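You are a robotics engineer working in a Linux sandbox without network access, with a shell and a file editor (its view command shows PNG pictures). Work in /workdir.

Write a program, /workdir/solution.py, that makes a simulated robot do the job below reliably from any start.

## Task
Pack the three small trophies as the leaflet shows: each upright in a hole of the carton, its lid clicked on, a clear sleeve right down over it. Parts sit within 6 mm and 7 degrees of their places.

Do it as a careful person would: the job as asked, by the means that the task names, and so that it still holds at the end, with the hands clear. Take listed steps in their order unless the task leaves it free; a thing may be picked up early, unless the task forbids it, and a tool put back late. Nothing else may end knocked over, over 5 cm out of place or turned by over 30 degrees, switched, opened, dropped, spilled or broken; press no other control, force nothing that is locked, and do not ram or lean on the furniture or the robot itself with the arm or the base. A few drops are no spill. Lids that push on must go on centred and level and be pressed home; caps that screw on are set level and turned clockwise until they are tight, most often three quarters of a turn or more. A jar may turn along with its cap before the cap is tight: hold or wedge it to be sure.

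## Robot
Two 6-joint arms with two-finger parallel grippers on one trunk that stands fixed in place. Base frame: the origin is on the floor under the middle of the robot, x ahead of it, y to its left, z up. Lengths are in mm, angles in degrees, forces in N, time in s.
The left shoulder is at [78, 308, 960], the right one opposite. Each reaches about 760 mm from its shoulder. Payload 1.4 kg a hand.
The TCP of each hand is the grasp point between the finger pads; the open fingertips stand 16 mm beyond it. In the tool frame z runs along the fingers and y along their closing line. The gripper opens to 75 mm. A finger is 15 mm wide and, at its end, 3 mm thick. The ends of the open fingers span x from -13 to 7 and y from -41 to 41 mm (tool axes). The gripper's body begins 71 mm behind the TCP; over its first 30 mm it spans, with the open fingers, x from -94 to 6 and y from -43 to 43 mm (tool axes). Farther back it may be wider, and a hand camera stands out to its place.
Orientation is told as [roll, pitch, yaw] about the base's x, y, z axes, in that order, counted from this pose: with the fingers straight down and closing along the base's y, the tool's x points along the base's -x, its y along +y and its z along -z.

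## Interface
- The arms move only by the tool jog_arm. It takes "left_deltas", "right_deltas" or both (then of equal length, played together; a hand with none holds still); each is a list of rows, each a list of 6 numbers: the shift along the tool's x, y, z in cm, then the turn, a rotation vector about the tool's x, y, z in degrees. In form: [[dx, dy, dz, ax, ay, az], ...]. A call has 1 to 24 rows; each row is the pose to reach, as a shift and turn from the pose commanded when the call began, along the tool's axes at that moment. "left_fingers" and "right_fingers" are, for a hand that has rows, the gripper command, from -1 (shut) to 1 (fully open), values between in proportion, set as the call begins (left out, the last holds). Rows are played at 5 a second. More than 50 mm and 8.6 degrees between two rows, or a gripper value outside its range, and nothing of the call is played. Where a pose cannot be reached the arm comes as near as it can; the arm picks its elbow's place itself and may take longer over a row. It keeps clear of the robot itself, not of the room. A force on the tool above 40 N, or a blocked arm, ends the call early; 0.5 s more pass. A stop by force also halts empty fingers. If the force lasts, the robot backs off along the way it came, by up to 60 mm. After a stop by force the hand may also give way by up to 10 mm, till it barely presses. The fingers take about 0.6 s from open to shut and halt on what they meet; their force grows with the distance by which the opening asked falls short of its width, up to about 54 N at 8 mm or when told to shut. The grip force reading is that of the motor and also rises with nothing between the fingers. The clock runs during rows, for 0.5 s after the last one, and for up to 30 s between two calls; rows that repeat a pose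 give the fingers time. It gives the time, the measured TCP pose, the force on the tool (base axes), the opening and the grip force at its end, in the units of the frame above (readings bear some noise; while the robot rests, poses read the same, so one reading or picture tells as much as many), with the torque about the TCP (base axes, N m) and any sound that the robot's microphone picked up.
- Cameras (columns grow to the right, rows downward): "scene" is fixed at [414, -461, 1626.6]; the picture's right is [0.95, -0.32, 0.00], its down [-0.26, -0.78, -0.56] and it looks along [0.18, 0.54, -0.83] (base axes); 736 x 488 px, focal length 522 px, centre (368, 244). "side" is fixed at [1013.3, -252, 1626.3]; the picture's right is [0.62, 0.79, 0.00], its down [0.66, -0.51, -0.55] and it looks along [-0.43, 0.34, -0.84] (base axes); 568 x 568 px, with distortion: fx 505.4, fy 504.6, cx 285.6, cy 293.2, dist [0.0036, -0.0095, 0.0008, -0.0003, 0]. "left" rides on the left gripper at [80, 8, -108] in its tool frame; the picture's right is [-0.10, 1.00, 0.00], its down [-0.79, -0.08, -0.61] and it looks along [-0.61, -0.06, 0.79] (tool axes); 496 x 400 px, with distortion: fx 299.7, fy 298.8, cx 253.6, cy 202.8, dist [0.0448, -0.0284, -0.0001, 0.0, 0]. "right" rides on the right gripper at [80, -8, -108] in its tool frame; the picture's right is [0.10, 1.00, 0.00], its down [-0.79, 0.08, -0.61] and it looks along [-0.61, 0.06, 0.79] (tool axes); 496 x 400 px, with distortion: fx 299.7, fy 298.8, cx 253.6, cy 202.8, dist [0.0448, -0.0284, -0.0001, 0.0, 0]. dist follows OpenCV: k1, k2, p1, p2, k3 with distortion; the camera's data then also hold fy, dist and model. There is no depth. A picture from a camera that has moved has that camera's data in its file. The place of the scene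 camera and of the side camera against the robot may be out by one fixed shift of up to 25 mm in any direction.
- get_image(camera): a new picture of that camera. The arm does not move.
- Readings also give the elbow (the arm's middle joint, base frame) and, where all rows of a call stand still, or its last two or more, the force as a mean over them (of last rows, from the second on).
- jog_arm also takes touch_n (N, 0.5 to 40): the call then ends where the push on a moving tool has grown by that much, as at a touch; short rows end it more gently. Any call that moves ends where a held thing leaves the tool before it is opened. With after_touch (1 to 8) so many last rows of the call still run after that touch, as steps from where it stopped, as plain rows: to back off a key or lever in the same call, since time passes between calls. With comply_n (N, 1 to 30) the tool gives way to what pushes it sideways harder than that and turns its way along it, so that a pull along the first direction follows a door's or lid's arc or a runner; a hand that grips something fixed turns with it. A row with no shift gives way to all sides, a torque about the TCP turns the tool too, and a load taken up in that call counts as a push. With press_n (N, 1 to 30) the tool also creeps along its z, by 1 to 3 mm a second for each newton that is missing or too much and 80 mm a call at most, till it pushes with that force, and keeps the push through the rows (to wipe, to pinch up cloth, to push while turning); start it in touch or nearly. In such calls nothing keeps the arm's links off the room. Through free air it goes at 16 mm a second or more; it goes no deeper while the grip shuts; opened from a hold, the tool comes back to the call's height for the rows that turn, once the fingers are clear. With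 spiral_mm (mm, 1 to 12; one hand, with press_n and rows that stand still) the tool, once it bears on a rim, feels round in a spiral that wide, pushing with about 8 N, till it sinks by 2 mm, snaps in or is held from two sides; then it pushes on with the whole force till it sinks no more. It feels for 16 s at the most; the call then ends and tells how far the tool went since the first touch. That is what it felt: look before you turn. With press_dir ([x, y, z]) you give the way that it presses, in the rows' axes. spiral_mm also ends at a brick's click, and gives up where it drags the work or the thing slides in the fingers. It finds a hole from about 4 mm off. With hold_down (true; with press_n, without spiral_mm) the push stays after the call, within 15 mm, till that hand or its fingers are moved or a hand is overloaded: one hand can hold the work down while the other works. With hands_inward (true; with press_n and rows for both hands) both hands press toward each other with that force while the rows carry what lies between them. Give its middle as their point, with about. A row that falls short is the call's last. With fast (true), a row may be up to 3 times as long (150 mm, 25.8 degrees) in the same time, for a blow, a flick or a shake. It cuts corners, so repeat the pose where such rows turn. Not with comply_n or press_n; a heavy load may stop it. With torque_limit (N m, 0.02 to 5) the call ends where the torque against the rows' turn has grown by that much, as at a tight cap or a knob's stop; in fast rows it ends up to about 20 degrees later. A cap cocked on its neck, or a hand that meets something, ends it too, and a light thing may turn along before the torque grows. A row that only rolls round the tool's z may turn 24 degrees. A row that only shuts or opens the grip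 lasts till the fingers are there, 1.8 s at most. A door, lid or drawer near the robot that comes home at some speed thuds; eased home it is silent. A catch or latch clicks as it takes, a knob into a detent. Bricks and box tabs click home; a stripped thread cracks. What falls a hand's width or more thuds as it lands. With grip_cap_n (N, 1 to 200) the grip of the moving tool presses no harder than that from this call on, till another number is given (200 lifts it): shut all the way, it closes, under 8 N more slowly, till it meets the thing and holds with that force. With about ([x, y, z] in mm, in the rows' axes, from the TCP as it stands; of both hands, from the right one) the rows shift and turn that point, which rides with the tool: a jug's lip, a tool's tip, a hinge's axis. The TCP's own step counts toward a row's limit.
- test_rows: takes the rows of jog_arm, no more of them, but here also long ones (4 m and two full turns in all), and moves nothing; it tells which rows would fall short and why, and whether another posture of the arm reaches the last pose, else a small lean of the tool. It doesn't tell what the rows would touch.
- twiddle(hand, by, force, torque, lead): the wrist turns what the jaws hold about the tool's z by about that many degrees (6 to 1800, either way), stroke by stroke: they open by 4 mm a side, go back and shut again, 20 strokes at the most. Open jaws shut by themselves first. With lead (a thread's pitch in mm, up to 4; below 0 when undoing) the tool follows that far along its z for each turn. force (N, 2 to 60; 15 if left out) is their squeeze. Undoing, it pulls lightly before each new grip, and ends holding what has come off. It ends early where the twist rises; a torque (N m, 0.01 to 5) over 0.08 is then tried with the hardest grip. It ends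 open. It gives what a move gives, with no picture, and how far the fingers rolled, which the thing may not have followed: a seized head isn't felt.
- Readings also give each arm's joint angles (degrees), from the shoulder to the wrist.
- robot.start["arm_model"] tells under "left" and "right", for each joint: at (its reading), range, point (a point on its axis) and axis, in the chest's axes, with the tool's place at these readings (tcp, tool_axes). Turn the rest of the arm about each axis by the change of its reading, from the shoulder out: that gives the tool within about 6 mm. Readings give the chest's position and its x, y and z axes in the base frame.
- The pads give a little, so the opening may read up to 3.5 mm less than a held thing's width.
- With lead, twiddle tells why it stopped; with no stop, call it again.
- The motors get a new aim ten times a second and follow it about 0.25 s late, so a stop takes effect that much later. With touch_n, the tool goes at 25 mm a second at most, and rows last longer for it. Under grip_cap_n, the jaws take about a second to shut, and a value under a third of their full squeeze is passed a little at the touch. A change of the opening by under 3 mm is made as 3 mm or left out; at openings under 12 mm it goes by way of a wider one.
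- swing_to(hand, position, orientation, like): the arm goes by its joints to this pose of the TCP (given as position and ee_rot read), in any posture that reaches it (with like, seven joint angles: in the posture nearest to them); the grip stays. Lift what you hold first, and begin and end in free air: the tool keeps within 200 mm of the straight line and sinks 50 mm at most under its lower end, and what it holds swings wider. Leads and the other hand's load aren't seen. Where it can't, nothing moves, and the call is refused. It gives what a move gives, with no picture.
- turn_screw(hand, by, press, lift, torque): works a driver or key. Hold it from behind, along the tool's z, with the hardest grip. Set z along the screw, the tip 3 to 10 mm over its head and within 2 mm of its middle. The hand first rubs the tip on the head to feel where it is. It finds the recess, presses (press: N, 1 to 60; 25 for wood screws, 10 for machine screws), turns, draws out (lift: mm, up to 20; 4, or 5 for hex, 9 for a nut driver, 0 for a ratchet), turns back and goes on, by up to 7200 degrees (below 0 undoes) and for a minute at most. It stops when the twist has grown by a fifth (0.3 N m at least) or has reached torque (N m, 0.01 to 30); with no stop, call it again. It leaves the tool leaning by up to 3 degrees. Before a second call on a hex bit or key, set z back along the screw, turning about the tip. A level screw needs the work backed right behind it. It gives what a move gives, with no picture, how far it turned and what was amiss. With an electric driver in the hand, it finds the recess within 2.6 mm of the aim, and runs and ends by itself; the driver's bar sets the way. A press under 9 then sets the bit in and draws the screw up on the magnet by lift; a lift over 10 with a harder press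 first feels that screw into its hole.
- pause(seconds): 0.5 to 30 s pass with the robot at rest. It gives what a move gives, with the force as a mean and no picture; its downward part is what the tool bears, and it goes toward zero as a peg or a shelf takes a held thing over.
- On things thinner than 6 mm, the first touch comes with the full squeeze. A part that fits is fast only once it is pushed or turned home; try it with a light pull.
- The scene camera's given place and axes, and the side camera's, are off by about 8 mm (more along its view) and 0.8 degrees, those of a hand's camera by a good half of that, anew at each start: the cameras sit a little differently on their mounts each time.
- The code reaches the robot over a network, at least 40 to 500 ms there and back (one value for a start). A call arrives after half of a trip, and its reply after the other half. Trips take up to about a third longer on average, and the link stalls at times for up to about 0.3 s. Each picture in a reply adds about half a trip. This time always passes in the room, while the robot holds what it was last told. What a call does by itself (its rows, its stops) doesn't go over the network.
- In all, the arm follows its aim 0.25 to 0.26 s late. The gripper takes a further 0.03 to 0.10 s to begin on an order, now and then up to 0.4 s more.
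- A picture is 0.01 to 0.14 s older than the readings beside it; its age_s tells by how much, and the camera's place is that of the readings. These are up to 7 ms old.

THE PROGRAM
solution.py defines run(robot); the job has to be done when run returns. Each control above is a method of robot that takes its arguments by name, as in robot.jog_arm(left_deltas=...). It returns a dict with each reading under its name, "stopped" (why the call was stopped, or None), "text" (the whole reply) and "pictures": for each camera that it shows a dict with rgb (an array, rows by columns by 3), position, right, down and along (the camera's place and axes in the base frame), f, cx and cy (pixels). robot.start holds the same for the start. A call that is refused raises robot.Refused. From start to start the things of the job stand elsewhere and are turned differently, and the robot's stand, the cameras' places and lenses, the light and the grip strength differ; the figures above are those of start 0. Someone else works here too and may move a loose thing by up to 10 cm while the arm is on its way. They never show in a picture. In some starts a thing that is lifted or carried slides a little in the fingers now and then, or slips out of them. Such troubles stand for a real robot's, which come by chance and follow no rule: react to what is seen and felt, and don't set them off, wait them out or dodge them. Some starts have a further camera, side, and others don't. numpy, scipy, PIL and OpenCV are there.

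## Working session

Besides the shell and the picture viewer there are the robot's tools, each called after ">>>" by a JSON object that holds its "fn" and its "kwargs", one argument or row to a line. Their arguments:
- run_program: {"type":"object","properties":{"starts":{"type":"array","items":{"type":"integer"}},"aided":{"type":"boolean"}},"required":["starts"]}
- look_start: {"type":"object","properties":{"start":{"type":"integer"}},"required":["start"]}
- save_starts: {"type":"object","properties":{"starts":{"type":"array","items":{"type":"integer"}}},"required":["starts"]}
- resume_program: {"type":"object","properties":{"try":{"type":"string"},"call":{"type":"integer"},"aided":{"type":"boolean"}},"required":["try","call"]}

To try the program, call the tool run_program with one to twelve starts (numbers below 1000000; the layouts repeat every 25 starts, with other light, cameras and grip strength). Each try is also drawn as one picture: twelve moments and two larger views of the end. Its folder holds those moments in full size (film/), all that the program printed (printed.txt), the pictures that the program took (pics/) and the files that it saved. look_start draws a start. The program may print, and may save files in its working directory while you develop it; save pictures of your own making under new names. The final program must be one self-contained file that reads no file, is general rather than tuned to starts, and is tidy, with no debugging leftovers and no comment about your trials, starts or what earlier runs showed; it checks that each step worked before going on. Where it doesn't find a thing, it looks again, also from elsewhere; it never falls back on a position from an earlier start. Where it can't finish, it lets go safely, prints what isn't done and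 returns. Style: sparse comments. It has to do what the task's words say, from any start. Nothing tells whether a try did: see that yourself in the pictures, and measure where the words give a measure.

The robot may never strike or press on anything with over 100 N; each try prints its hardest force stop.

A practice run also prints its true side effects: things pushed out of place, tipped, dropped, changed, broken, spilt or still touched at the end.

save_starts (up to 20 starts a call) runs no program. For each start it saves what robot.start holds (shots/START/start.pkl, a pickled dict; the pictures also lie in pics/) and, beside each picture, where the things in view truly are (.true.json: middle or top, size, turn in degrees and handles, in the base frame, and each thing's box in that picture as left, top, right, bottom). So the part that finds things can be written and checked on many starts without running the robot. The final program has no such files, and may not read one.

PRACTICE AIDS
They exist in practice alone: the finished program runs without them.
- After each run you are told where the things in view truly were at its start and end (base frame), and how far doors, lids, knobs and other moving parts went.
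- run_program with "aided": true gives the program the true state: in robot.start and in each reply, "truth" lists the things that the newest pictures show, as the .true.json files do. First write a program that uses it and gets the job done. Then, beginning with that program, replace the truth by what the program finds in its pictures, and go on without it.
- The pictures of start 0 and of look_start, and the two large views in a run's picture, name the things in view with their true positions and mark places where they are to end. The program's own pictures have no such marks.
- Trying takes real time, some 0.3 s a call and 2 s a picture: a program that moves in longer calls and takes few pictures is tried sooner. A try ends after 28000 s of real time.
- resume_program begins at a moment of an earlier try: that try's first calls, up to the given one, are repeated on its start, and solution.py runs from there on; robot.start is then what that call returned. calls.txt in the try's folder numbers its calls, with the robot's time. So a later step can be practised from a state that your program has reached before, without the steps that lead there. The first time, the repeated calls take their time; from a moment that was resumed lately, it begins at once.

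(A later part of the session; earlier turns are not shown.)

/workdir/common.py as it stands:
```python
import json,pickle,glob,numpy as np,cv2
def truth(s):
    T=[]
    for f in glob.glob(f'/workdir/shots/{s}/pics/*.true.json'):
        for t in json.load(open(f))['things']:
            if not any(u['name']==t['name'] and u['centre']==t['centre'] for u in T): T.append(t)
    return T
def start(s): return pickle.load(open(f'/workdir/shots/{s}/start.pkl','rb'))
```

View /workdir/v.png

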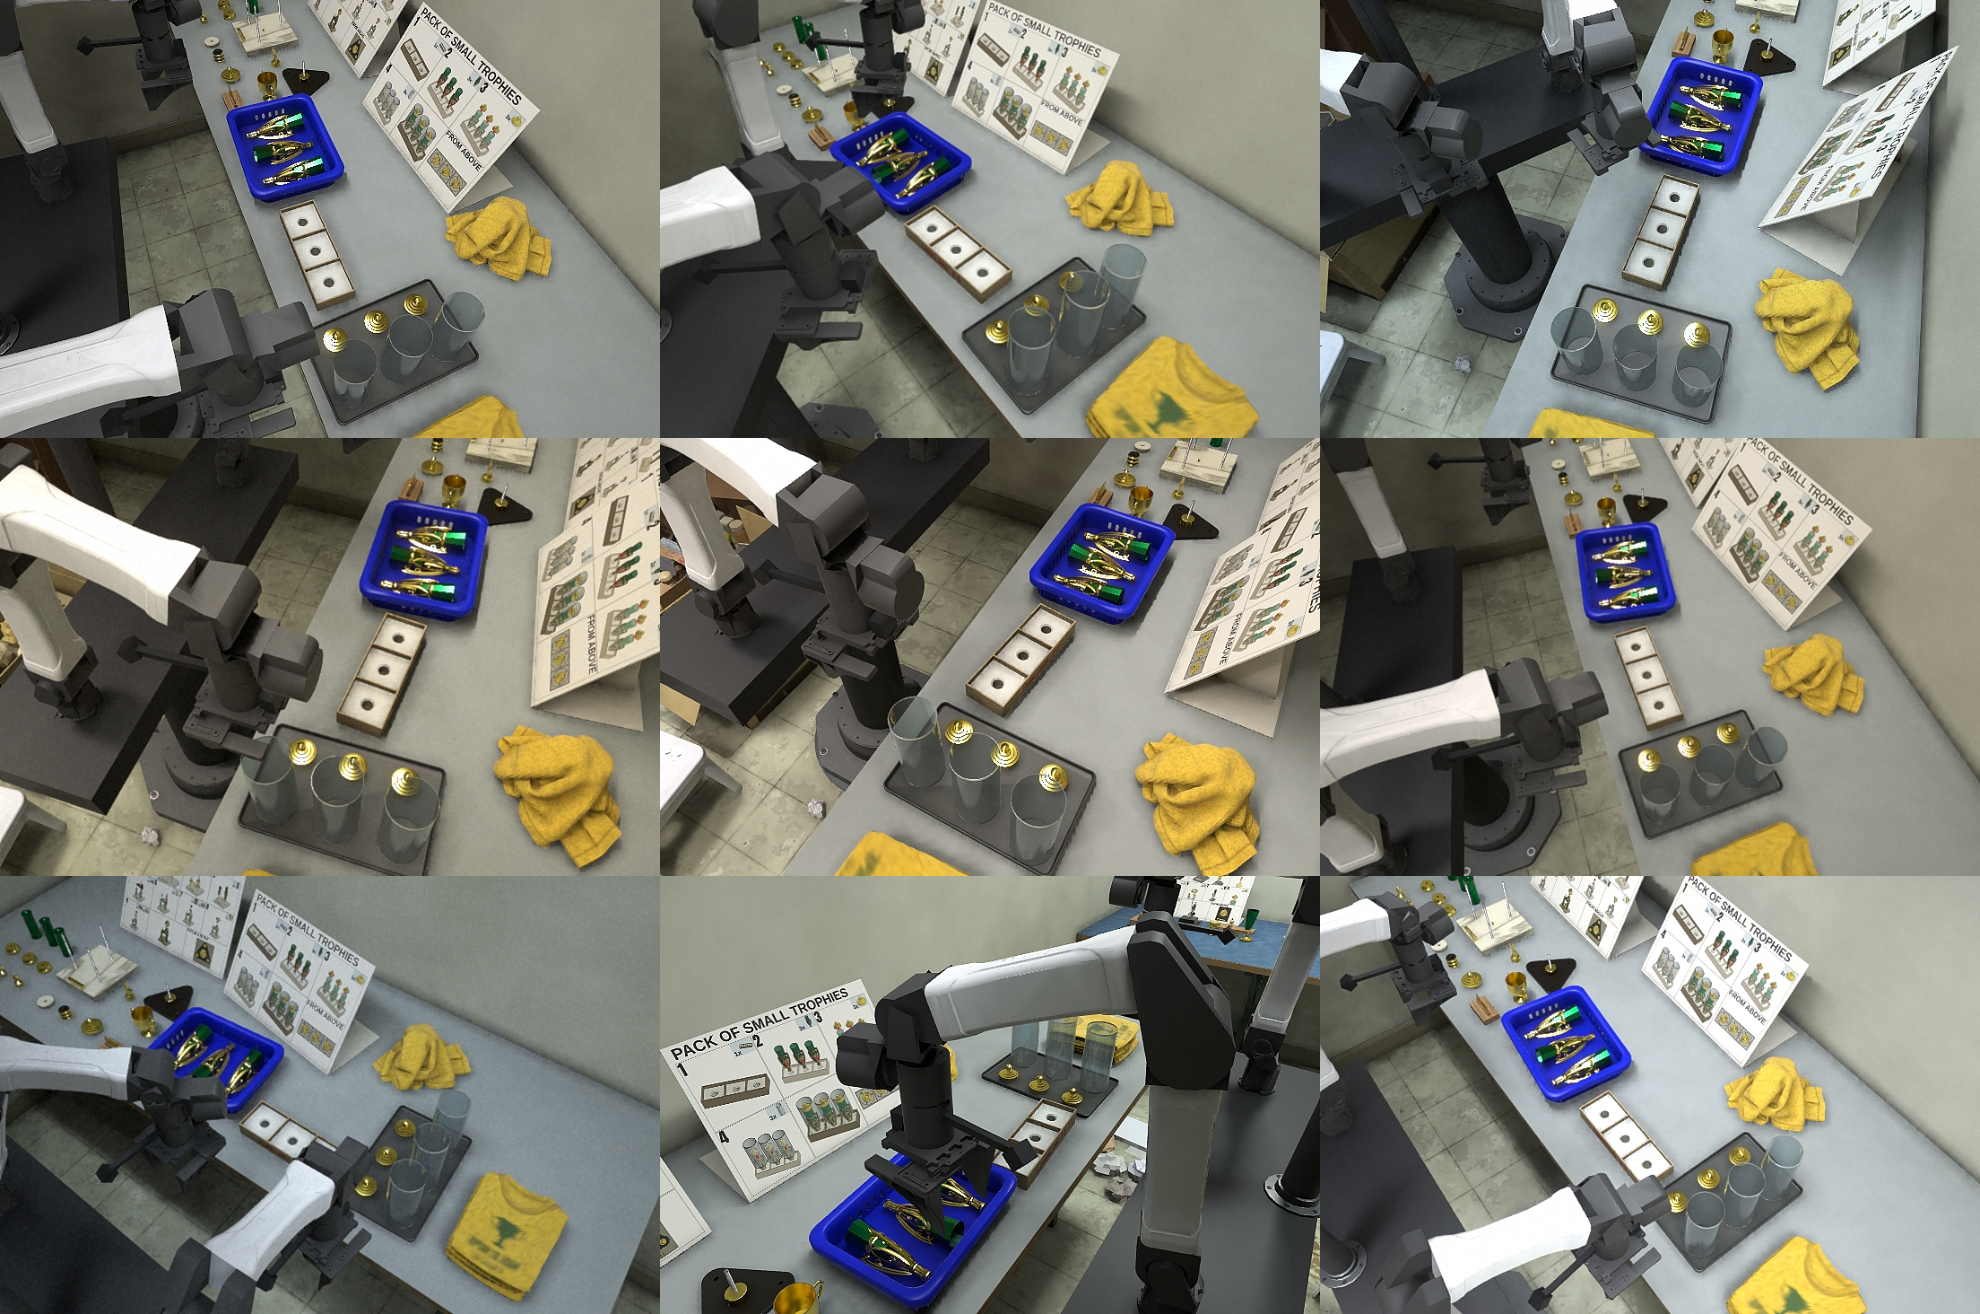

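View /workdir/v2.png

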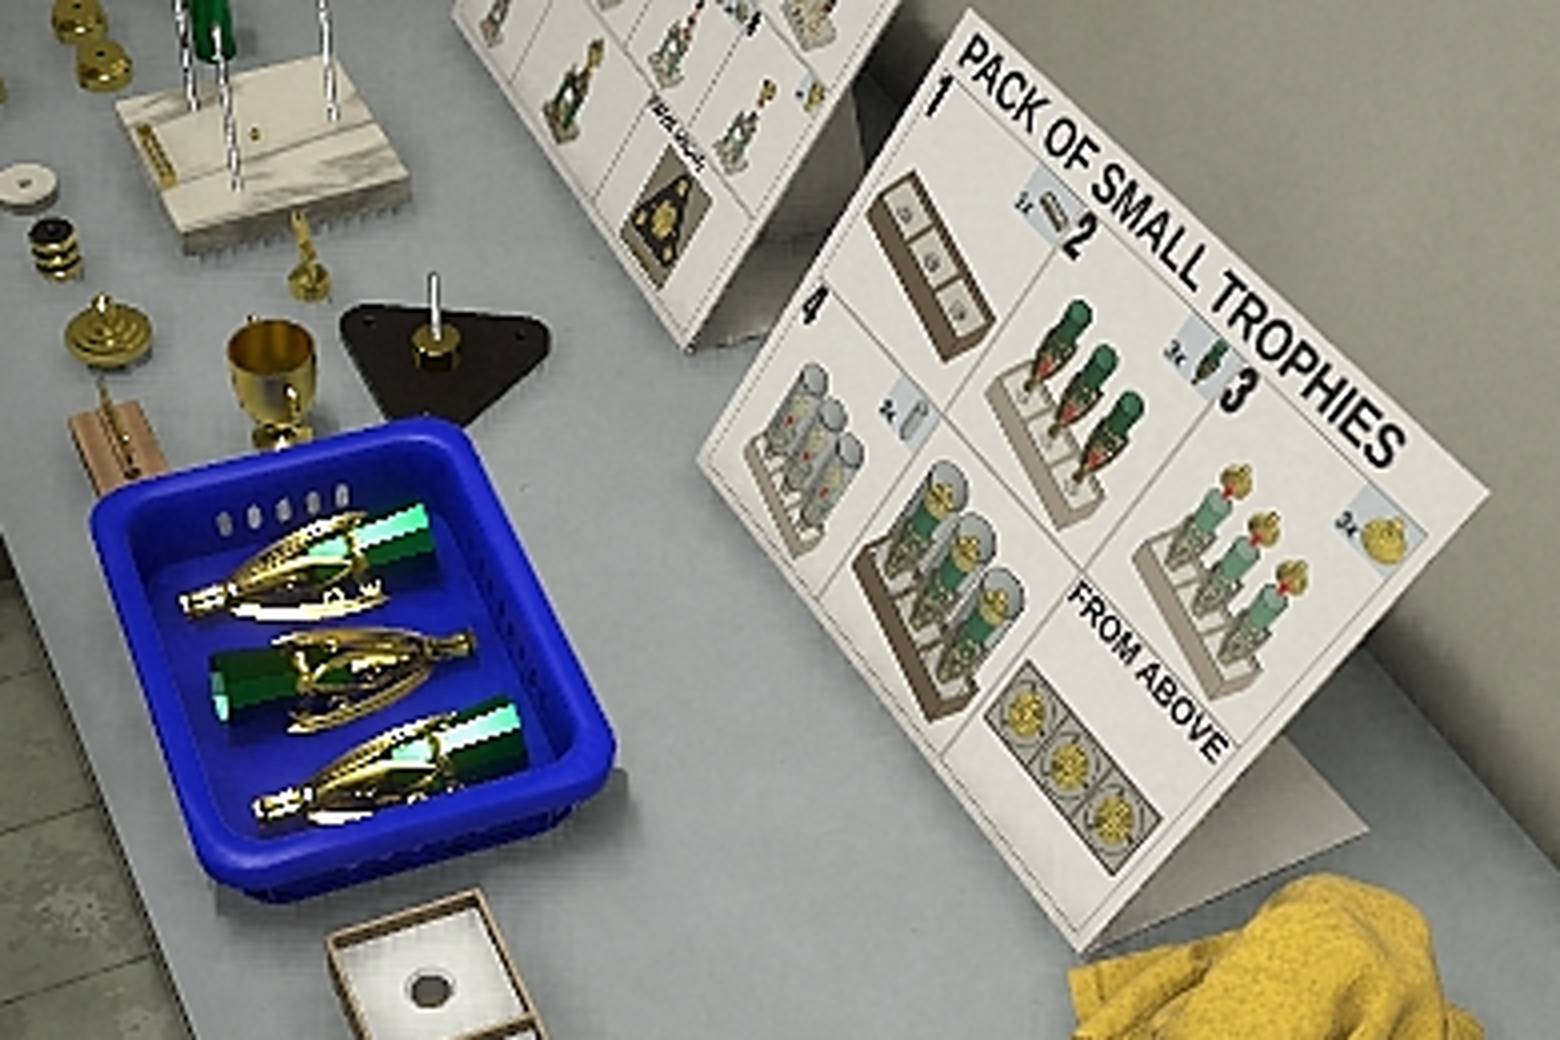

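```bash
cd /workdir; python3 -c "
from common import *
ims=[cv2.imread(f'shots/{s}/pics/000_{c}.png') for s in [3,7,9,12,17,24] for c in ['right','left']]
cv2.imwrite('v.png',np.vstack([np.hstack(ims[i*4:i*4+4]) for i in range(3)]))
for s in range(40):
    d=start(s); print(s,'side' in d['pictures'] and d['pictures']['side']['position'],d['pictures']['scene']['position'], d['pictures']['left']['cx'],d['pictures']['right']['dist'], [(t['centre'],t['yaw']) for t in truth(s) if 'carton' in t['name']])
"
```

```text
0 [1013.3 -252.  1626.3] [ 414.  -461.  1626.6] 253.6 [ 0.0448 -0.0284 -0.0001  0.      0.    ] [([548.0, 45.0, 763.0], -86.0)]
1 [ 641.1 -793.6 2152. ] [ 549.3 -356.1 1537.4] 253.6 [ 0.0448 -0.0284 -0.0001  0.      0.    ] [([421.0, 272.0, 762.0], -44.0)]
2 [-198.6 1031.7 1097.4] [ 864.1   37.  1683.1] 253.6 [ 0.0448 -0.0284 -0.0001  0.      0.    ] [([447.0, 318.0, 768.0], -50.0)]
3 [ 228.5  248.2 1770.6] [ 548.  -601.5 1583.8] 253.6 [ 0.0448 -0.0284 -0.0001  0.      0.    ] [([492.0, -32.0, 762.0], -96.0)]
4 [ 312.4  -32.9 1811.6] [ 738.9 -637.7 1528.1] 253.6 [ 0.0448 -0.0284 -0.0001  0.      0.    ] [([493.0, -61.0, 750.0], -99.0)]
5 [ 369.6 -933.7 2288. ] [ 465.4 -497.5 1685.6] 253.6 [ 0.0448 -0.0284 -0.0001  0.      0.    ] [([570.0, 5.0, 766.0], -83.0)]
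6 [ 302.   615.1 1568.5] [   2.1 -541.9 1900. ] 253.6 [ 0.0448 -0.0284 -0.0001  0.      0.    ] [([558.0, -16.0, 763.0], -88.0)]
7 [ 555.4 -699.6 1387.5] [  54.4  686.6 1389.1] 253.6 [ 0.0448 -0.0284 -0.0001  0.      0.    ] [([404.0, 1.0, 756.0], -86.0)]
8 [  32.1  792.8 2267.6] [ 208.6 -613.8 1943.6] 253.6 [ 0.0448 -0.0284 -0.0001  0.      0.    ] [([550.0, -56.0, 768.0], -90.0)]
9 [ 265.2   52.6 1825.5] [ 707.9 -669.5 1440. ] 253.6 [ 0.0448 -0.0284 -0.0001  0.      0.    ] [([456.0, -29.0, 755.0], -116.0)]
10 [ 529.6 -619.2 1568.9] [-251.9 -899.4 2109.8] 253.6 [ 0.0448 -0.0284 -0.0001  0.      0.    ] [([421.0, -20.0, 752.0], -117.0)]
11 [ 362.2  505.4 1627.2] [ 458.8 -528.4 1626.1] 253.6 [ 0.0448 -0.0284 -0.0001  0.      0.    ] [([554.0, -51.0, 766.0], -88.0)]
12 [ -47.6 -855.4 2257. ] [ 567.8 -485.1 1654.9] 253.6 [ 0.0448 -0.0284 -0.0001  0.      0.    ] [([409.0, -1.0, 757.0], -97.0)]
13 [ 680.7 -590.4 1930.5] [-279.3  700.1 2260.1] 253.6 [ 0.0448 -0.0284 -0.0001  0.      0.    ] [([385.0, 1.0, 757.0], -93.0)]
14 [ 428.   660.2 1495.4] [ 399.3 -689.6 1494.3] 253.6 [ 0.0448 -0.0284 -0.0001  0.      0.    ] [([560.0, -60.0, 767.0], -96.0)]
15 [ 734.2 -533.  1598.2] [ 193.  -706.8 1864.4] 253.6 [ 0.0448 -0.0284 -0.0001  0.      0.    ] [([567.0, -24.0, 766.0], -89.0)]
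16 [ 285.3  -12.4 1776.8] [ 823.4 -471.3 1462.6] 253.6 [ 0.0448 -0.0284 -0.0001  0.      0.    ] [([412.0, 43.0, 750.0], -96.0)]
17 [ 212.   665.  1496.3] [ 697.4 -377.5 1604.7] 253.6 [ 0.0448 -0.0284 -0.0001  0.      0.    ] [([368.0, 8.0, 750.0], -91.0)]
18 [ 489.3  688.  1425.9] [ 739.1 -605.1 1544.5] 253.6 [ 0.0448 -0.0284 -0.0001  0.      0.    ] [([535.0, -74.0, 766.0], -110.0)]
19 [ 906.6 -337.6 1613.7] [ 329.1 -509.4 1614.8] 253.6 [ 0.0448 -0.0284 -0.0001  0.      0.    ] [([505.0, -22.0, 767.0], -91.0)]
20 [ 377.4  609.8 1508.3] [ 692.  -753.3 1506. ] 253.6 [ 0.0448 -0.0284 -0.0001  0.      0.    ] [([495.0, -123.0, 762.0], -105.0)]
21 [ 245.7  563.1 1603.5] [ 405.5 -786.1 1860.8] 253.6 [ 0.0448 -0.0284 -0.0001  0.      0.    ] [([569.0, 13.0, 765.0], -87.0)]
22 [ 170.8 -874.3 2238.4] [ 363.1 -455.2 1647.3] 253.6 [ 0.0448 -0.0284 -0.0001  0.      0.    ] [([572.0, 10.0, 764.0], -87.0)]
23 [ 277.1   71.9 1792.9] [ 809.  -468.7 1512.3] 253.6 [ 0.0448 -0.0284 -0.0001  0.      0.    ] [([439.0, 43.0, 758.0], -85.0)]
24 [-458.4 -778.5 2021. ] [ 641.3 -507.1 1515.2] 253.6 [ 0.0448 -0.0284 -0.0001  0.      0.    ] [([367.0, 54.0, 754.0], -90.0)]
25 [ 326.1 -519.8 1614.5] [ 894.4 -285.9 1639.4] 253.6 [ 0.0448 -0.0284 -0.0001  0.      0.    ] [([453.0, -14.0, 750.0], -86.0)]
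26 [-224.8  573.9 1869.5] [ 793.  -737.5 1867.7] 253.6 [ 0.0448 -0.0284 -0.0001  0.      0.    ] [([396.0, 0.0, 753.0], -89.0)]
27 [ 448.   634.7 1592.9] [ 743.5 -494.3 1654.2] 253.6 [ 0.0448 -0.0284 -0.0001  0.      0.    ] [([493.0, -40.0, 759.0], -95.0)]
28 [ 341.9  623.4 1569.5] [ 564.2 -603.1 1567.6] 253.6 [ 0.0448 -0.0284 -0.0001  0.      0.    ] [([492.0, -32.0, 750.0], -96.0)]
29 [ 873.5 -500.3 1587.9] [  -50.2 -1027.8  2136.7] 253.6 [ 0.0448 -0.0284 -0.0001  0.      0.    ] [([493.0, -61.0, 761.0], -99.0)]
30 [ 114.8  312.4 1698.4] [ 498.8 -687.6 1982.7] 253.6 [ 0.0448 -0.0284 -0.0001  0.      0.    ] [([570.0, 5.0, 763.0], -83.0)]
31 [1012.3 -502.  1477.9] [ 355.7  730.6 1438.1] 253.6 [ 0.0448 -0.0284 -0.0001  0.      0.    ] [([558.0, -16.0, 761.0], -88.0)]
32 [  92.1 -876.8 1663.4] [ 755.3 -674.3 1453.1] 253.6 [ 0.0448 -0.0284 -0.0001  0.      0.    ] [([504.0, -48.0, 764.0], -86.0)]
33 [-246.9  738.4 2238.5] [ 819.8 -329.2 1636. ] 253.6 [ 0.0448 -0.0284 -0.0001  0.      0.    ] [([400.0, -7.0, 761.0], -90.0)]
34 [ 712.6 -728.3 2172.4] [ 539.4 -169.2 1682.6] 253.6 [ 0.0448 -0.0284 -0.0001  0.      0.    ] [([449.0, 336.0, 766.0], -71.0)]
35 [ 379.5  662.8 1472.2] [ 259.1 -664.9 1528.7] 253.6 [ 0.0448 -0.0284 -0.0001  0.      0.    ] [([565.0, -85.0, 766.0], -117.0)]
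36 [ 239.3  578.7 1520.3] [ 752.8 -515.2 1592.1] 253.6 [ 0.0448 -0.0284 -0.0001  0.      0.    ] [([554.0, -51.0, 763.0], -88.0)]
37 [ 810.   648.2 1436.1] [ 352.4 -766.5 1435.9] 253.6 [ 0.0448 -0.0284 -0.0001  0.      0.    ] [([456.0, -53.0, 758.0], -97.0)]
38 [ 203.     8.  1786.6] [ 764.5 -348.2 1623.8] 253.6 [ 0.0448 -0.0284 -0.0001  0.      0.    ] [([385.0, 1.0, 755.0], -93.0)]
39 [  -8.5 -848.2 2254. ] [ 714.4 -928.1 2253. ] 253.6 [ 0.0448 -0.0284 -0.0001  0.      0.    ] [([461.0, -52.0, 756.0], -96.0)]
```

View /workdir/v.png

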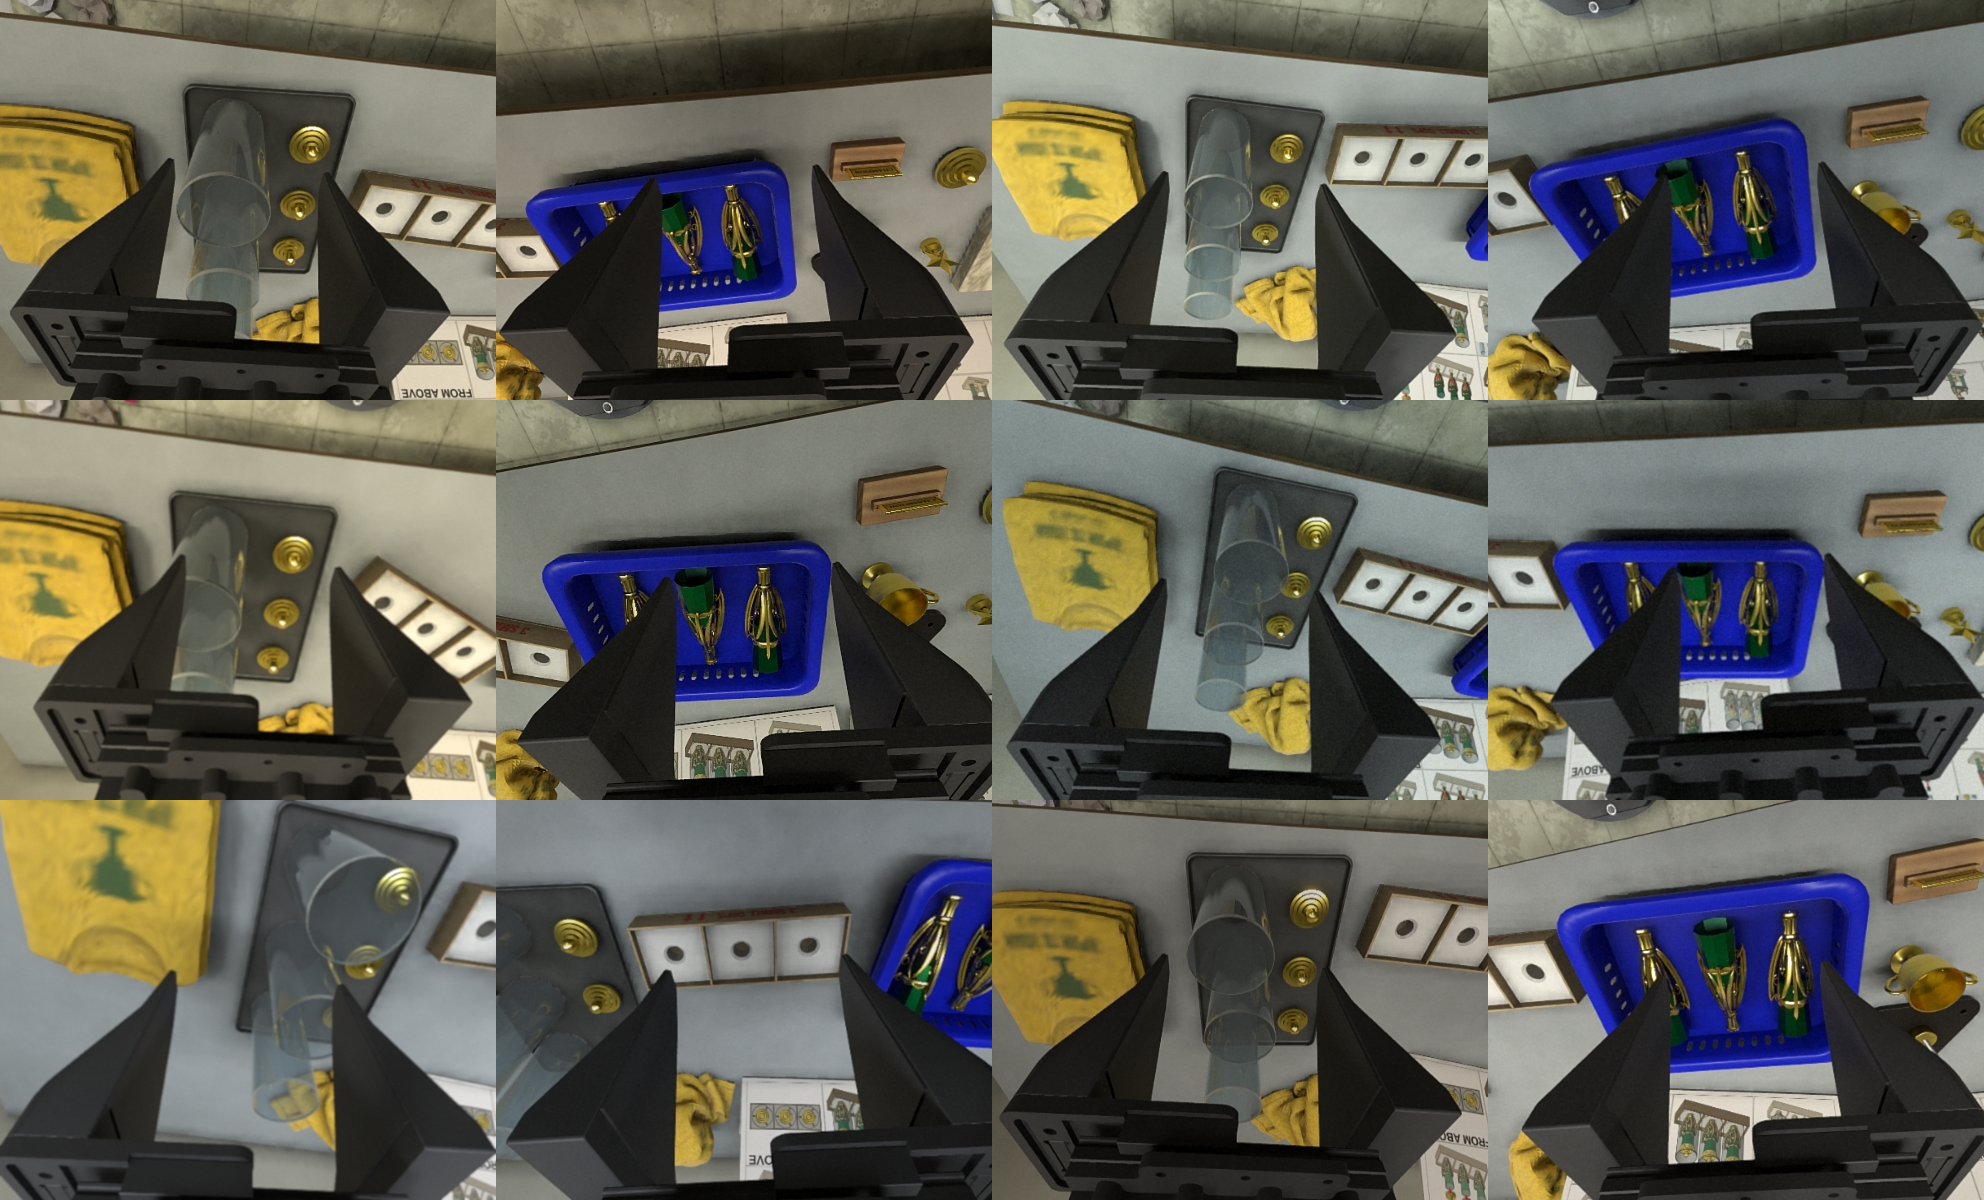

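```bash
cd /workdir; cat > base0.py <<'E'
import numpy as np, cv2, pickle, time, os
from scipy.spatial.transform import Rotation as Rot
R0=np.diag([-1.,1,-1])
def rpy(r,p,y): return Rot.from_euler('xyz',[r,p,y],degrees=True).as_matrix()@R0
class Arm:
    def __init__(s,robot,side,log):
        s.robot=robot; s.side=side; s.log=log; s.take(robot.start); s.cp=s.p.copy(); s.cR=s.R.copy()
    def take(s,r):
        s.r=r; s.p=np.array(r[s.side+'_position']); s.R=rpy(*r[s.side+'_ee_rot']); s.q=np.array(r[s.side+'_joint angles']); s.log.append(r)
    def go(s,p,R,fingers=None,step=30,astep=7,hold=0,**kw):
        p=np.array(p,float)
        d=s.cR.T@(p-s.cp); w=Rot.from_matrix(s.cR.T@R).as_rotvec(degrees=True)
        n=int(max(1,np.ceil(np.linalg.norm(d)/step),np.ceil(np.linalg.norm(w)/astep)))
        n=min(n,24-hold)
        rows=[list(map(float,np.r_[d/10,w]*min(i+1,n)/n)) for i in range(n+hold)]
        a={s.side+'_deltas':rows}
        if fingers is not None: a[s.side+'_fingers']=fingers
        t=time.time()
        r=s.robot.jog_arm(**a,**kw); s.take(r); s.cp=p; s.cR=R
        print(s.side,'t',r['clock'],'real %.1f'%(time.time()-t),'cmd',p.round(1),'err',(s.p-p).round(1),Rot.from_matrix(s.R@R.T).as_rotvec(degrees=True).round(1),'F',r[s.side+'_contact_force'],'gap',r[s.side+'_finger_gap'],r[s.side+'_finger_force'],'q',s.q,r['stopped'],list(r['pictures']))
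        return r
    def pic(s,c=None):
        r=s.robot.get_image(camera=c or s.side); s.log.append(r); return r
E
cat base0.py > solution.py; cat >> solution.py <<'E'
def run(robot):
    log=[]
    print(os.getcwd(), [a for a in dir(robot) if a[0]!='_'])
    L=Arm(robot,'left',log); R=Arm(robot,'right',log)
    r=L.go([420,266,930],rpy(0,0,0)); print(r['text']); print(list(r))
    r=L.pic(); print(r['text'],list(r))
    L.go([500,266,900],rpy(0,20,0)); L.pic()
    L.go([520,266,860],rpy(0,38,0)); L.pic()
    L.go([520,340,850],rpy(0,38,0)); L.pic()
    L.go([420,266,850],rpy(0,-10,0)); L.pic()
    L.go([420,266,950],rpy(0,0,0))
    L.go([500,-32,900],rpy(0,30,0)); L.pic()
    L.go([500,-32,830],rpy(0,38,0)); L.pic()
    L.go([440,-32,820],rpy(0,0,0)); L.pic()
    L.go([440,-32,820],rpy(0,0,0),fingers=-1,hold=4); L.pic()
    L.go([440,-32,820],rpy(0,0,0),fingers=0,hold=4); L.pic()
    L.go([350,300,970],rpy(0,0,0),fingers=1)
    R.go([450,-280,980],rpy(0,20,0)); R.pic()
    R.go([480,-320,950],rpy(0,38,0)); R.pic()
    R.go([380,-200,950],rpy(0,0,0)); R.pic()
    R.go([380,-215,830],rpy(0,0,0)); R.pic()
    R.go([340,-215,800],rpy(0,-30,0)); R.pic()
    R.pic('scene');R.pic('side')
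    R.go([330,-215,960],rpy(0,0,0))
    print(robot.test_rows(left_deltas=[[0,0,0,0,80,0],[50,0,0,0,0,170]]))
    pickle.dump(log,open('log.pkl','wb'))
E
```

```text
(no output)
```

>>> {"fn": "run_program", "kwargs": {
  "starts": [3],
  "aided": true
}}

```text
start 3: the program ran to its end; ended at 39 s after 36 calls; force stops 0; side effects: none; picture: runs/003_start3/film.png
truly, at the start (base frame, mm): three-cell carton middle [492.0, -32.0, 762.0], turned -96.0 degrees; small trophy middle [503.0, 348.0, 772.0], turned 173.0 degrees; clear sleeve middle [389.0, -320.0, 827.0], turned -90.0 degrees; small trophy middle [507.0, 267.0, 772.0], turned 10.0 degrees; clear sleeve middle [491.0, -320.0, 827.0], turned -90.0 degrees; small trophy middle [507.0, 185.0, 772.0], turned -170.0 degrees; clear sleeve middle [593.0, -320.0, 827.0], turned -90.0 degrees; small lid middle [401.0, -228.0, 766.0], turned -90.0 degrees; small lid middle [491.0, -228.0, 766.0], turned -90.0 degrees; small lid middle [581.0, -228.0, 766.0], turned -90.0 degrees; champion plate middle [423.0, 511.0, 778.0], turned -92.0 degrees; slotted block middle [423.0, 511.0, 758.0], turned -92.0 degrees; sleeve tray middle [491.0, -280.0, 749.0], turned -90.0 degrees; small crate middle [506.0, 266.0, 773.0], turned -89.0 degrees; two-handled cup middle [523.0, 497.0, 779.0], turned -92.0 degrees; folded yellow t-shirt middle [496.0, -524.0, 795.0], turned -92.0 degrees
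truly, at the end (base frame, mm): three-cell carton middle [492.0, -32.0, 762.0], turned -96.0 degrees; small trophy middle [503.0, 348.0, 772.0], turned 173.0 degrees; clear sleeve middle [389.0, -320.0, 827.0], turned -90.0 degrees; small trophy middle [507.0, 267.0, 772.0], turned 10.0 degrees; clear sleeve middle [491.0, -320.0, 827.0], turned -90.0 degrees; small trophy middle [507.0, 185.0, 772.0], turned -170.0 degrees; clear sleeve middle [593.0, -320.0, 827.0], turned -90.0 degrees; small lid middle [401.0, -228.0, 766.0], turned -90.0 degrees; small lid middle [491.0, -228.0, 766.0], turned -90.0 degrees; small lid middle [581.0, -228.0, 766.0], turned -90.0 degrees; sleeve tray middle [491.0, -280.0, 749.0], turned -90.0 degrees; small crate middle [506.0, 266.0, 773.0], turned -89.0 degrees; champion plate middle [423.0, 511.0, 778.0], turned -92.0 degrees; slotted block middle [423.0, 511.0, 758.0], turned -92.0 degrees; folded yellow t-shirt middle [504.0, -518.0, 774.0], turned -91.0 degrees; folded yellow t-shirt middle [495.0, -526.0, 753.0], turned -94.0 degrees
 fall short': 'row 1, 2 (row 1: joint 4 at its end (1 is at the shoulder); short by 1.0 mm and 4.0 degrees; another posture of the arm reaches the last pose)', 'truth': [{'name': 'three-cell carton', 'centre': [492.0, -32.0, 762.0], 'size': [246.0, 84.0, 38.0], 'yaw': -96.0, 'tilt': 0, 'foot_top_z': [743.0, 781.0]}, {'name': 'small trophy', 'centre': [503.0, 348.0, 772.0], 'size': [55.0, 58.0, 149.0], 'yaw': 173.0, 'tilt': 85, 'foot_top_z': [738.0, 807.0]}, {'name': 'clear sleeve', 'centre': [389.0, -320.0, 827.0], 'size': [73.0, 73.0, 160.0], 'yaw': -90.0, 'tilt': 0, 'foot_top_z': [747.0, 907.0]}, {'name': 'small trophy', 'centre': [507.0, 267.0, 772.0], 'size': [55.0, 58.0, 149.0], 'yaw': 10.0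, 'tilt': 85, 'foot_top_z': [738.0, 807.0]}, {'name': 'clear sleeve', 'centre': [491.0, -320.0, 827.0], 'size': [73.0, 73.0, 160.0], 'yaw': -90.0, 'tilt': 0, 'foot_top_z': [747.0, 907.0]}, {'name': 'small trophy', 'centre': [507.0, 185.0, 772.0], 'size': [55.0, 58.0, 149.0], 'yaw': -170.0, 'tilt': 85, 'foot_top_z': [738.0, 807.0]}, {'name': 'clear sleeve', 'centre': [593.0, -320.0, 827.0], 'size': [73.0, 73.0, 160.0], 'yaw': -90.0, 'tilt': 0, 'foot_top_z': [747.0, 907.0]}, {'name': 'small lid', 'centre': [401.0, -228.0, 766.0], 'size': [48.0, 48.0, 38.0], 'yaw': -90.0, 'tilt': 0, 'foot_top_z': [747.0, 785.0]}, {'name': 'small lid', 'centre': [491.0, -228.0, 766.0], 'size': [48.0, 48.0, 38.0], 'yaw': -90.0, 'tilt': 0, 'foot_top_z': [747.0, 785.0]}, {'name': 'small lid', 'centre': [581.0, -228.0, 766.0], 'size': [48.0, 48.0, 38.0], 'yaw': -90.0, 'tilt': 0, 'foot_top_z': [747.0, 785.0]}, {'name': 'sleeve tray', 'centre': [491.0, -280.0, 749.0], 'size': [190.0, 300.0, 12.0], 'yaw': -90.0, 'tilt': 0, 'foot_top_z': [743.0, 755.0]}, {'name': 'small crate', 'centre': [506.0, 266.0, 773.0], 'size': [300.0, 230.0, 60.0], 'yaw': -89.0, 'tilt': 0, 'foot_top_z': [743.0, 803.0]}, {'name': 'champion plate', 'centre': [423.0, 511.0, 778.0], 'size': [56.0, 3.0, 30.0], 'yaw': -92.0, 'tilt': 0, 'foot_top_z': [763.0, 793.0]}, {'name': 'slotted block', 'centre': [423.0, 511.0, 758.0], 'size': [80.0, 45.0, 29.0], 'yaw': -92.0, 'tilt': 0, 'foot_top_z': [743.0, 772.0]}, {'name': 'folded yellow t-shirt', 'centre': [504.0, -518.0, 774.0], 'size': [189.0, 229.0, 21.0], 'yaw': -91.0, 'tilt': 0, 'foot_top_z': [762.0, 787.0]}, {'name': 'folded yellow t-shirt', 'centre': [495.0, -526.0, 753.0], 'size': [189.0, 229.0, 21.0], 'yaw': -94.0, 'tilt': 0, 'foot_top_z': [741.0, 766.0]}], 'pictures': {}}
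```

```bash
cd /workdir; ls runs/003_start3 runs/003_start3/pics; cut -c1-420 runs/003_start3/printed.txt; head -c 1500 runs/003_start3/calls.txt
```

```text
runs/003_start3:
calls.txt
film
film.png
log.pkl
pics
printed.txt
solution.py

runs/003_start3/pics:
000_left.json
000_left.png
000_right.json
000_right.png
000_scene.json
000_scene.png
000_side.json
000_side.png
002_left.json
002_left.png
004_left.json
004_left.png
006_left.json
006_left.png
009_left.json
009_left.png
011_left.json
011_left.png
015_left.json
015_left.png
017_left.json
017_left.png
020_left.json
020_left.png
022_left.json
022_left.png
025_left.json
025_left.png
028_right.json
028_right.png
031_right.json
031_right.png
033_right.json
033_right.png
035_right.json
035_right.png
038_right.json
038_right.png
039_scene.json
039_scene.png
040_side.json
040_side.png
/workdir/runs/003_start3 ['Refused', 'start']
left t 1.9 real 1.0 cmd [420. 266. 930.] err [-1.6  1.3 -0.8] [ 0.2 -0.4  0. ] F [-5.8, 1.2, -1.9] gap 75.0 0.0 q [ 4.7 29.7  0.  78.5 71.5 90.3  4.8] None []
clock: 1.9
left_position: [418.4, 267.3, 929.2]
left_ee_rot: [0.2, -0.4, 0.0]
left_contact_force: [-5.8, 1.2, -1.9]
left_wrist_torque: [-0.02, -0.04, -0.04]
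left_finger_gap: 75.0
left_finger_force: 0.0
left_joint angles: [4.7, 29.7, 0.0, 78.5, 71.5, 90.3, 4.8]
left_elbow: [210.1, 288.0, 1189.0]
right_position: [324.8, -305.7, 967.9]
right_ee_rot: [0.3, 0.0, 0.5]
right_contact_force: [0.1, 1.0, -0.2]
right_wrist_torque: [0.01, 0.0, 0.01]
right_finger_gap: 75.0
right_finger_force: 0.1
right_joint angles: [-1.2, 8.1, 0.0, 98.7, 73.2, 89.7, -1.6]
right_elbow: [117.0, -301.0, 1220.9]
left joints allow a turn about the tool's z of: [120.0, -110.0]
chest position: [0.1, 0.0, 960.0]
chest axes: [[1.0, 0.0, 0.0], [0.0, 1.0, 0.0], [0.0, 0.0, 1.0]]
['stopped', 'text', 'clock', 'left_position', 'left_ee_rot', 'left_contact_force', 'left_wrist_torque', 'left_finger_gap', 'left_finger_force', 'left_joint angles', 'left_elbow', 'right_position', 'right_ee_rot', 'right_contact_force', 'right_wrist_torque', 'right_finger_gap', 'right_finger_force', 'right_joint angles', 'right_elbow', "left joints allow a turn about the tool's z of", 'chest position', 'chest axes', '
taken ['stopped', 'text', 'taken', 'truth', 'pictures']
left t 3.6 real 0.7 cmd [500. 266. 900.] err [-46.9  -1.6  14.9] [  0.3 -11.8  -0.1] F [-13.5, 0.9, -2.7] gap 75.0 0.0 q [ 4.5 49.5  0.  50.9 87.8 89.6  4.4] None []
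left t 5.0 real 0.5 cmd [520. 266. 860.] err [-67.2  -1.1  53.8] [  0.2 -29.7  -0.1] F [0.2, -0.6, 1.1] gap 75.0 0.1 q [ 4.4 49.4  0.  51.2 87.6 89.5  4.4] None []
left t 6.8 real 0.8 cmd [520. 340. 850.] err [-62.5  -0.4  55.9] [ -0.1 -29.6   0. ] F [-5.0, -0.2, -1.3] gap 75.0 0.0 q [-4.9 51.3  0.  49.7 87.4 90.6 -4.8] None []
left t 9.5 real 1.2 cmd [420. 266. 850.] err [-48.3   0.3   5.2] [  0.1 -29.1  -0.1] F [6.1, 1.5, -0.2] gap 75.0 0.0 q [ 8.000e+00 -5.100e+00  0.000e+00  1.463e+02 -1.000e-01  9.510e+01
  6.100e+00] None []
left t 11.5 real 0.9 cmd [420. 266. 950.] err [-98.4   4.1 -10.4] [  0.2 -29.1   0.1] F [-3.5, 0.5, -3.2] gap 75.0 0.1 q [  7.9 -18.4   0.  131.1  38.5  94.    7. ] None []
left t 14.3 real 1.5 cmd [500. -32. 900.] err [-93.8  41.7  38.9] [ -0.3 -33.6   0.1] F [-10.8, 8.9, -4.1] gap 75.0 0.1 q [37.3 52.   0.  38.2 86.7 92.  37.3] None []
left t 15.7 real 0.6 cmd [500. -32. 830.] err [-90.3  40.2  97.7] [ -0.2 -40.4   0.1] F [-1.4, -0.2, 0.4] gap 75.0 0.0 q [37.  54.9  0.  35.7 87.4 91.3 36.9] None []
left t 18.1 real 1.0 cmd [440. -32. 820.] err [-68.   39.5  59.2] [ -0.2 -39.5   0. ] F [3.7, -3.9, -0.7] gap 75.0 0.1 q [ 50.6  21.    0.  107.5  23.8 119.3  43.2] None []
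left t 20.7 real 1.1 cmd [440. -32. 820.] err [-68.4  40.   58.7] [ -0.3 -39.8   0.1] F [1.6, -1.7, 0.2] gap 0.0 40.3 q [ 50.7  20.7   0.  108.2  23.  119.5  43.2] None []
left t 23.3 real 1.0 cmd [440. -32. 820.] err [-69.2  41.1  58.2] [  0.  -39.5   0. ] F [-0.1, -0.4, -1.0] gap 37.9 0.1 q [ 50.6  20.7   0.  108.1  23.5 119.5  43.2] None []
left t 26.3 real 1.4 cmd [350. 300. 970.] err [-87.5 -75.  -53.8] [ -0.3 -40.5   0.2] F [1.4, -2.1, 0.7] gap 75.0 0.0 q [ 30.  -39.    0.  150.6  31.8 108.7  24. ] None []
right t 27.7 real 0.7 cmd [ 450. -280.  980.] err [-71.3 -15.5  -5.8] [  0.2 -11.8  -0. ] F [-3.2, -0.4, -1.5] gap 75.0 0.1 q [ 0.6 28.2  0.  72.6 87.4 89.7  0.5] None []
right t 29.1 real 0.5 cmd [ 480. -320.  950.] err [-100.7   24.5   23.1] [  0.2 -29.5   0.1] F [-6.1, -0.6, -1.6] gap 75.0 0.1 q [ 0.6 28.7  0.  72.2 87.7 89.8  0.4] None []
right t 31.5 real 1.1 cmd [ 380. -200.  950.] err [-88.1  25.1 -26.9] [  0.6 -28.8   0.5] F [4.7, 0.8, 1.2] gap 75.0 0.0 q [ 33.  -15.4   0.  132.3  37.9 104.7  29.3] None []
right t 33.7 real 0.9 cmd [ 380. -215.  830.] err [-27.   25.3  -9.3] [  0.6 -29.5   0.3] F [-3.8, -0.2, 1.5] gap 75.0 0.1 q [ 23.5   6.7   0.  139.2   6.5 100.8  20.7] None []
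right t 36.0 real 1.1 cmd [ 340. -215.  800.] err [ -8.4  25.5 -25.6] [  0.7 -29.2  -0.2] F [1.4, 0.2, 2.5] gap 75.0 0.0 q [ 35.8  28.3   0.  169.6 -71.8 119.8  20.7] None []
right t 38.2 real 0.6 cmd [ 330. -215.  960.] err [  -7.1   25.8 -175. ] [  0.3 -56.6  -0. ] F [2.2, -1.5, -5.8] gap 75.0 0.0 q [ 36.5  18.1   0.  169.9 -58.8 119.5  22.2] None []
{'stopped': None, 'text': 'left hand would fall short: row 1, 2 (row 1: joint 4 at its end (1 is at the shoulder); short by 1.0 mm and 4.0 degrees; another posture of the arm reaches the last pose)', 'left hand would fall short': 'row 1, 2 (row 1: joint 4 at its end (1 is at the shoulder); short by 1.0 mm and 4.0 degrees; another posture of the arm reaches the last pose)', 'truth': [{'name': 'three-cell carton', 'cen
1 1.9 s jog_arm
2 2.2 s get_image
3 3.6 s jog_arm
4 3.9 s get_image
5 5.0 s jog_arm
6 5.3 s get_image
7 6.8 s jog_arm
8 7.1 s get_image
9 9.5 s jog_arm
10 9.8 s get_image
11 11.5 s jog_arm
12 14.3 s jog_arm
13 14.5 s get_image
14 15.7 s jog_arm
15 15.9 s get_image
16 18.1 s jog_arm
17 18.4 s get_image
18 20.7 s jog_arm
19 21.1 s get_image
20 23.3 s jog_arm
21 23.6 s get_image
22 26.3 s jog_arm
23 27.7 s jog_arm
24 27.9 s get_image
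25 29.1 s jog_arm
26 29.4 s get_image
27 31.5 s jog_arm
28 31.7 s get_image
29 33.7 s jog_arm
30 34.0 s get_image
31 36.0 s jog_arm
32 36.2 s get_image
33 36.6 s get_image
34 37.1 s get_image
35 38.2 s jog_arm
36 38.4 s test_rows
```

```bash
cd /workdir; cat > sheet.py <<'E'
import sys,cv2,numpy as np,glob,os
def sheet(files,cols=4,scale=1,out='/workdir/v.png'):
    ims=[]
    for f in files:
        im=cv2.imread(f) if isinstance(f,str) else f
        if scale!=1: im=cv2.resize(im,None,fx=scale,fy=scale,interpolation=cv2.INTER_CUBIC if scale>1 else cv2.INTER_AREA)
        if isinstance(f,str): cv2.putText(im,os.path.basename(f),(3,14),0,0.5,(0,0,255),1)
        ims.append(im)
    h=max(i.shape[0] for i in ims); w=max(i.shape[1] for i in ims)
    cols=min(cols,len(ims)); rows=-(-len(ims)//cols)
    S=np.zeros((rows*h,cols*w,3),np.uint8)
    for k,i in enumerate(ims): S[k//cols*h:k//cols*h+i.shape[0],k%cols*w:k%cols*w+i.shape[1]]=i
    cv2.imwrite(out,S)
if __name__=='__main__': sheet(sys.argv[3:],int(sys.argv[1]),float(sys.argv[2]))
E
python3 sheet.py 4 1 runs/003_start3/pics/0{02,04,11,15,20,22,25,28,33,35,38}*.png
```

```text
(no output)
```

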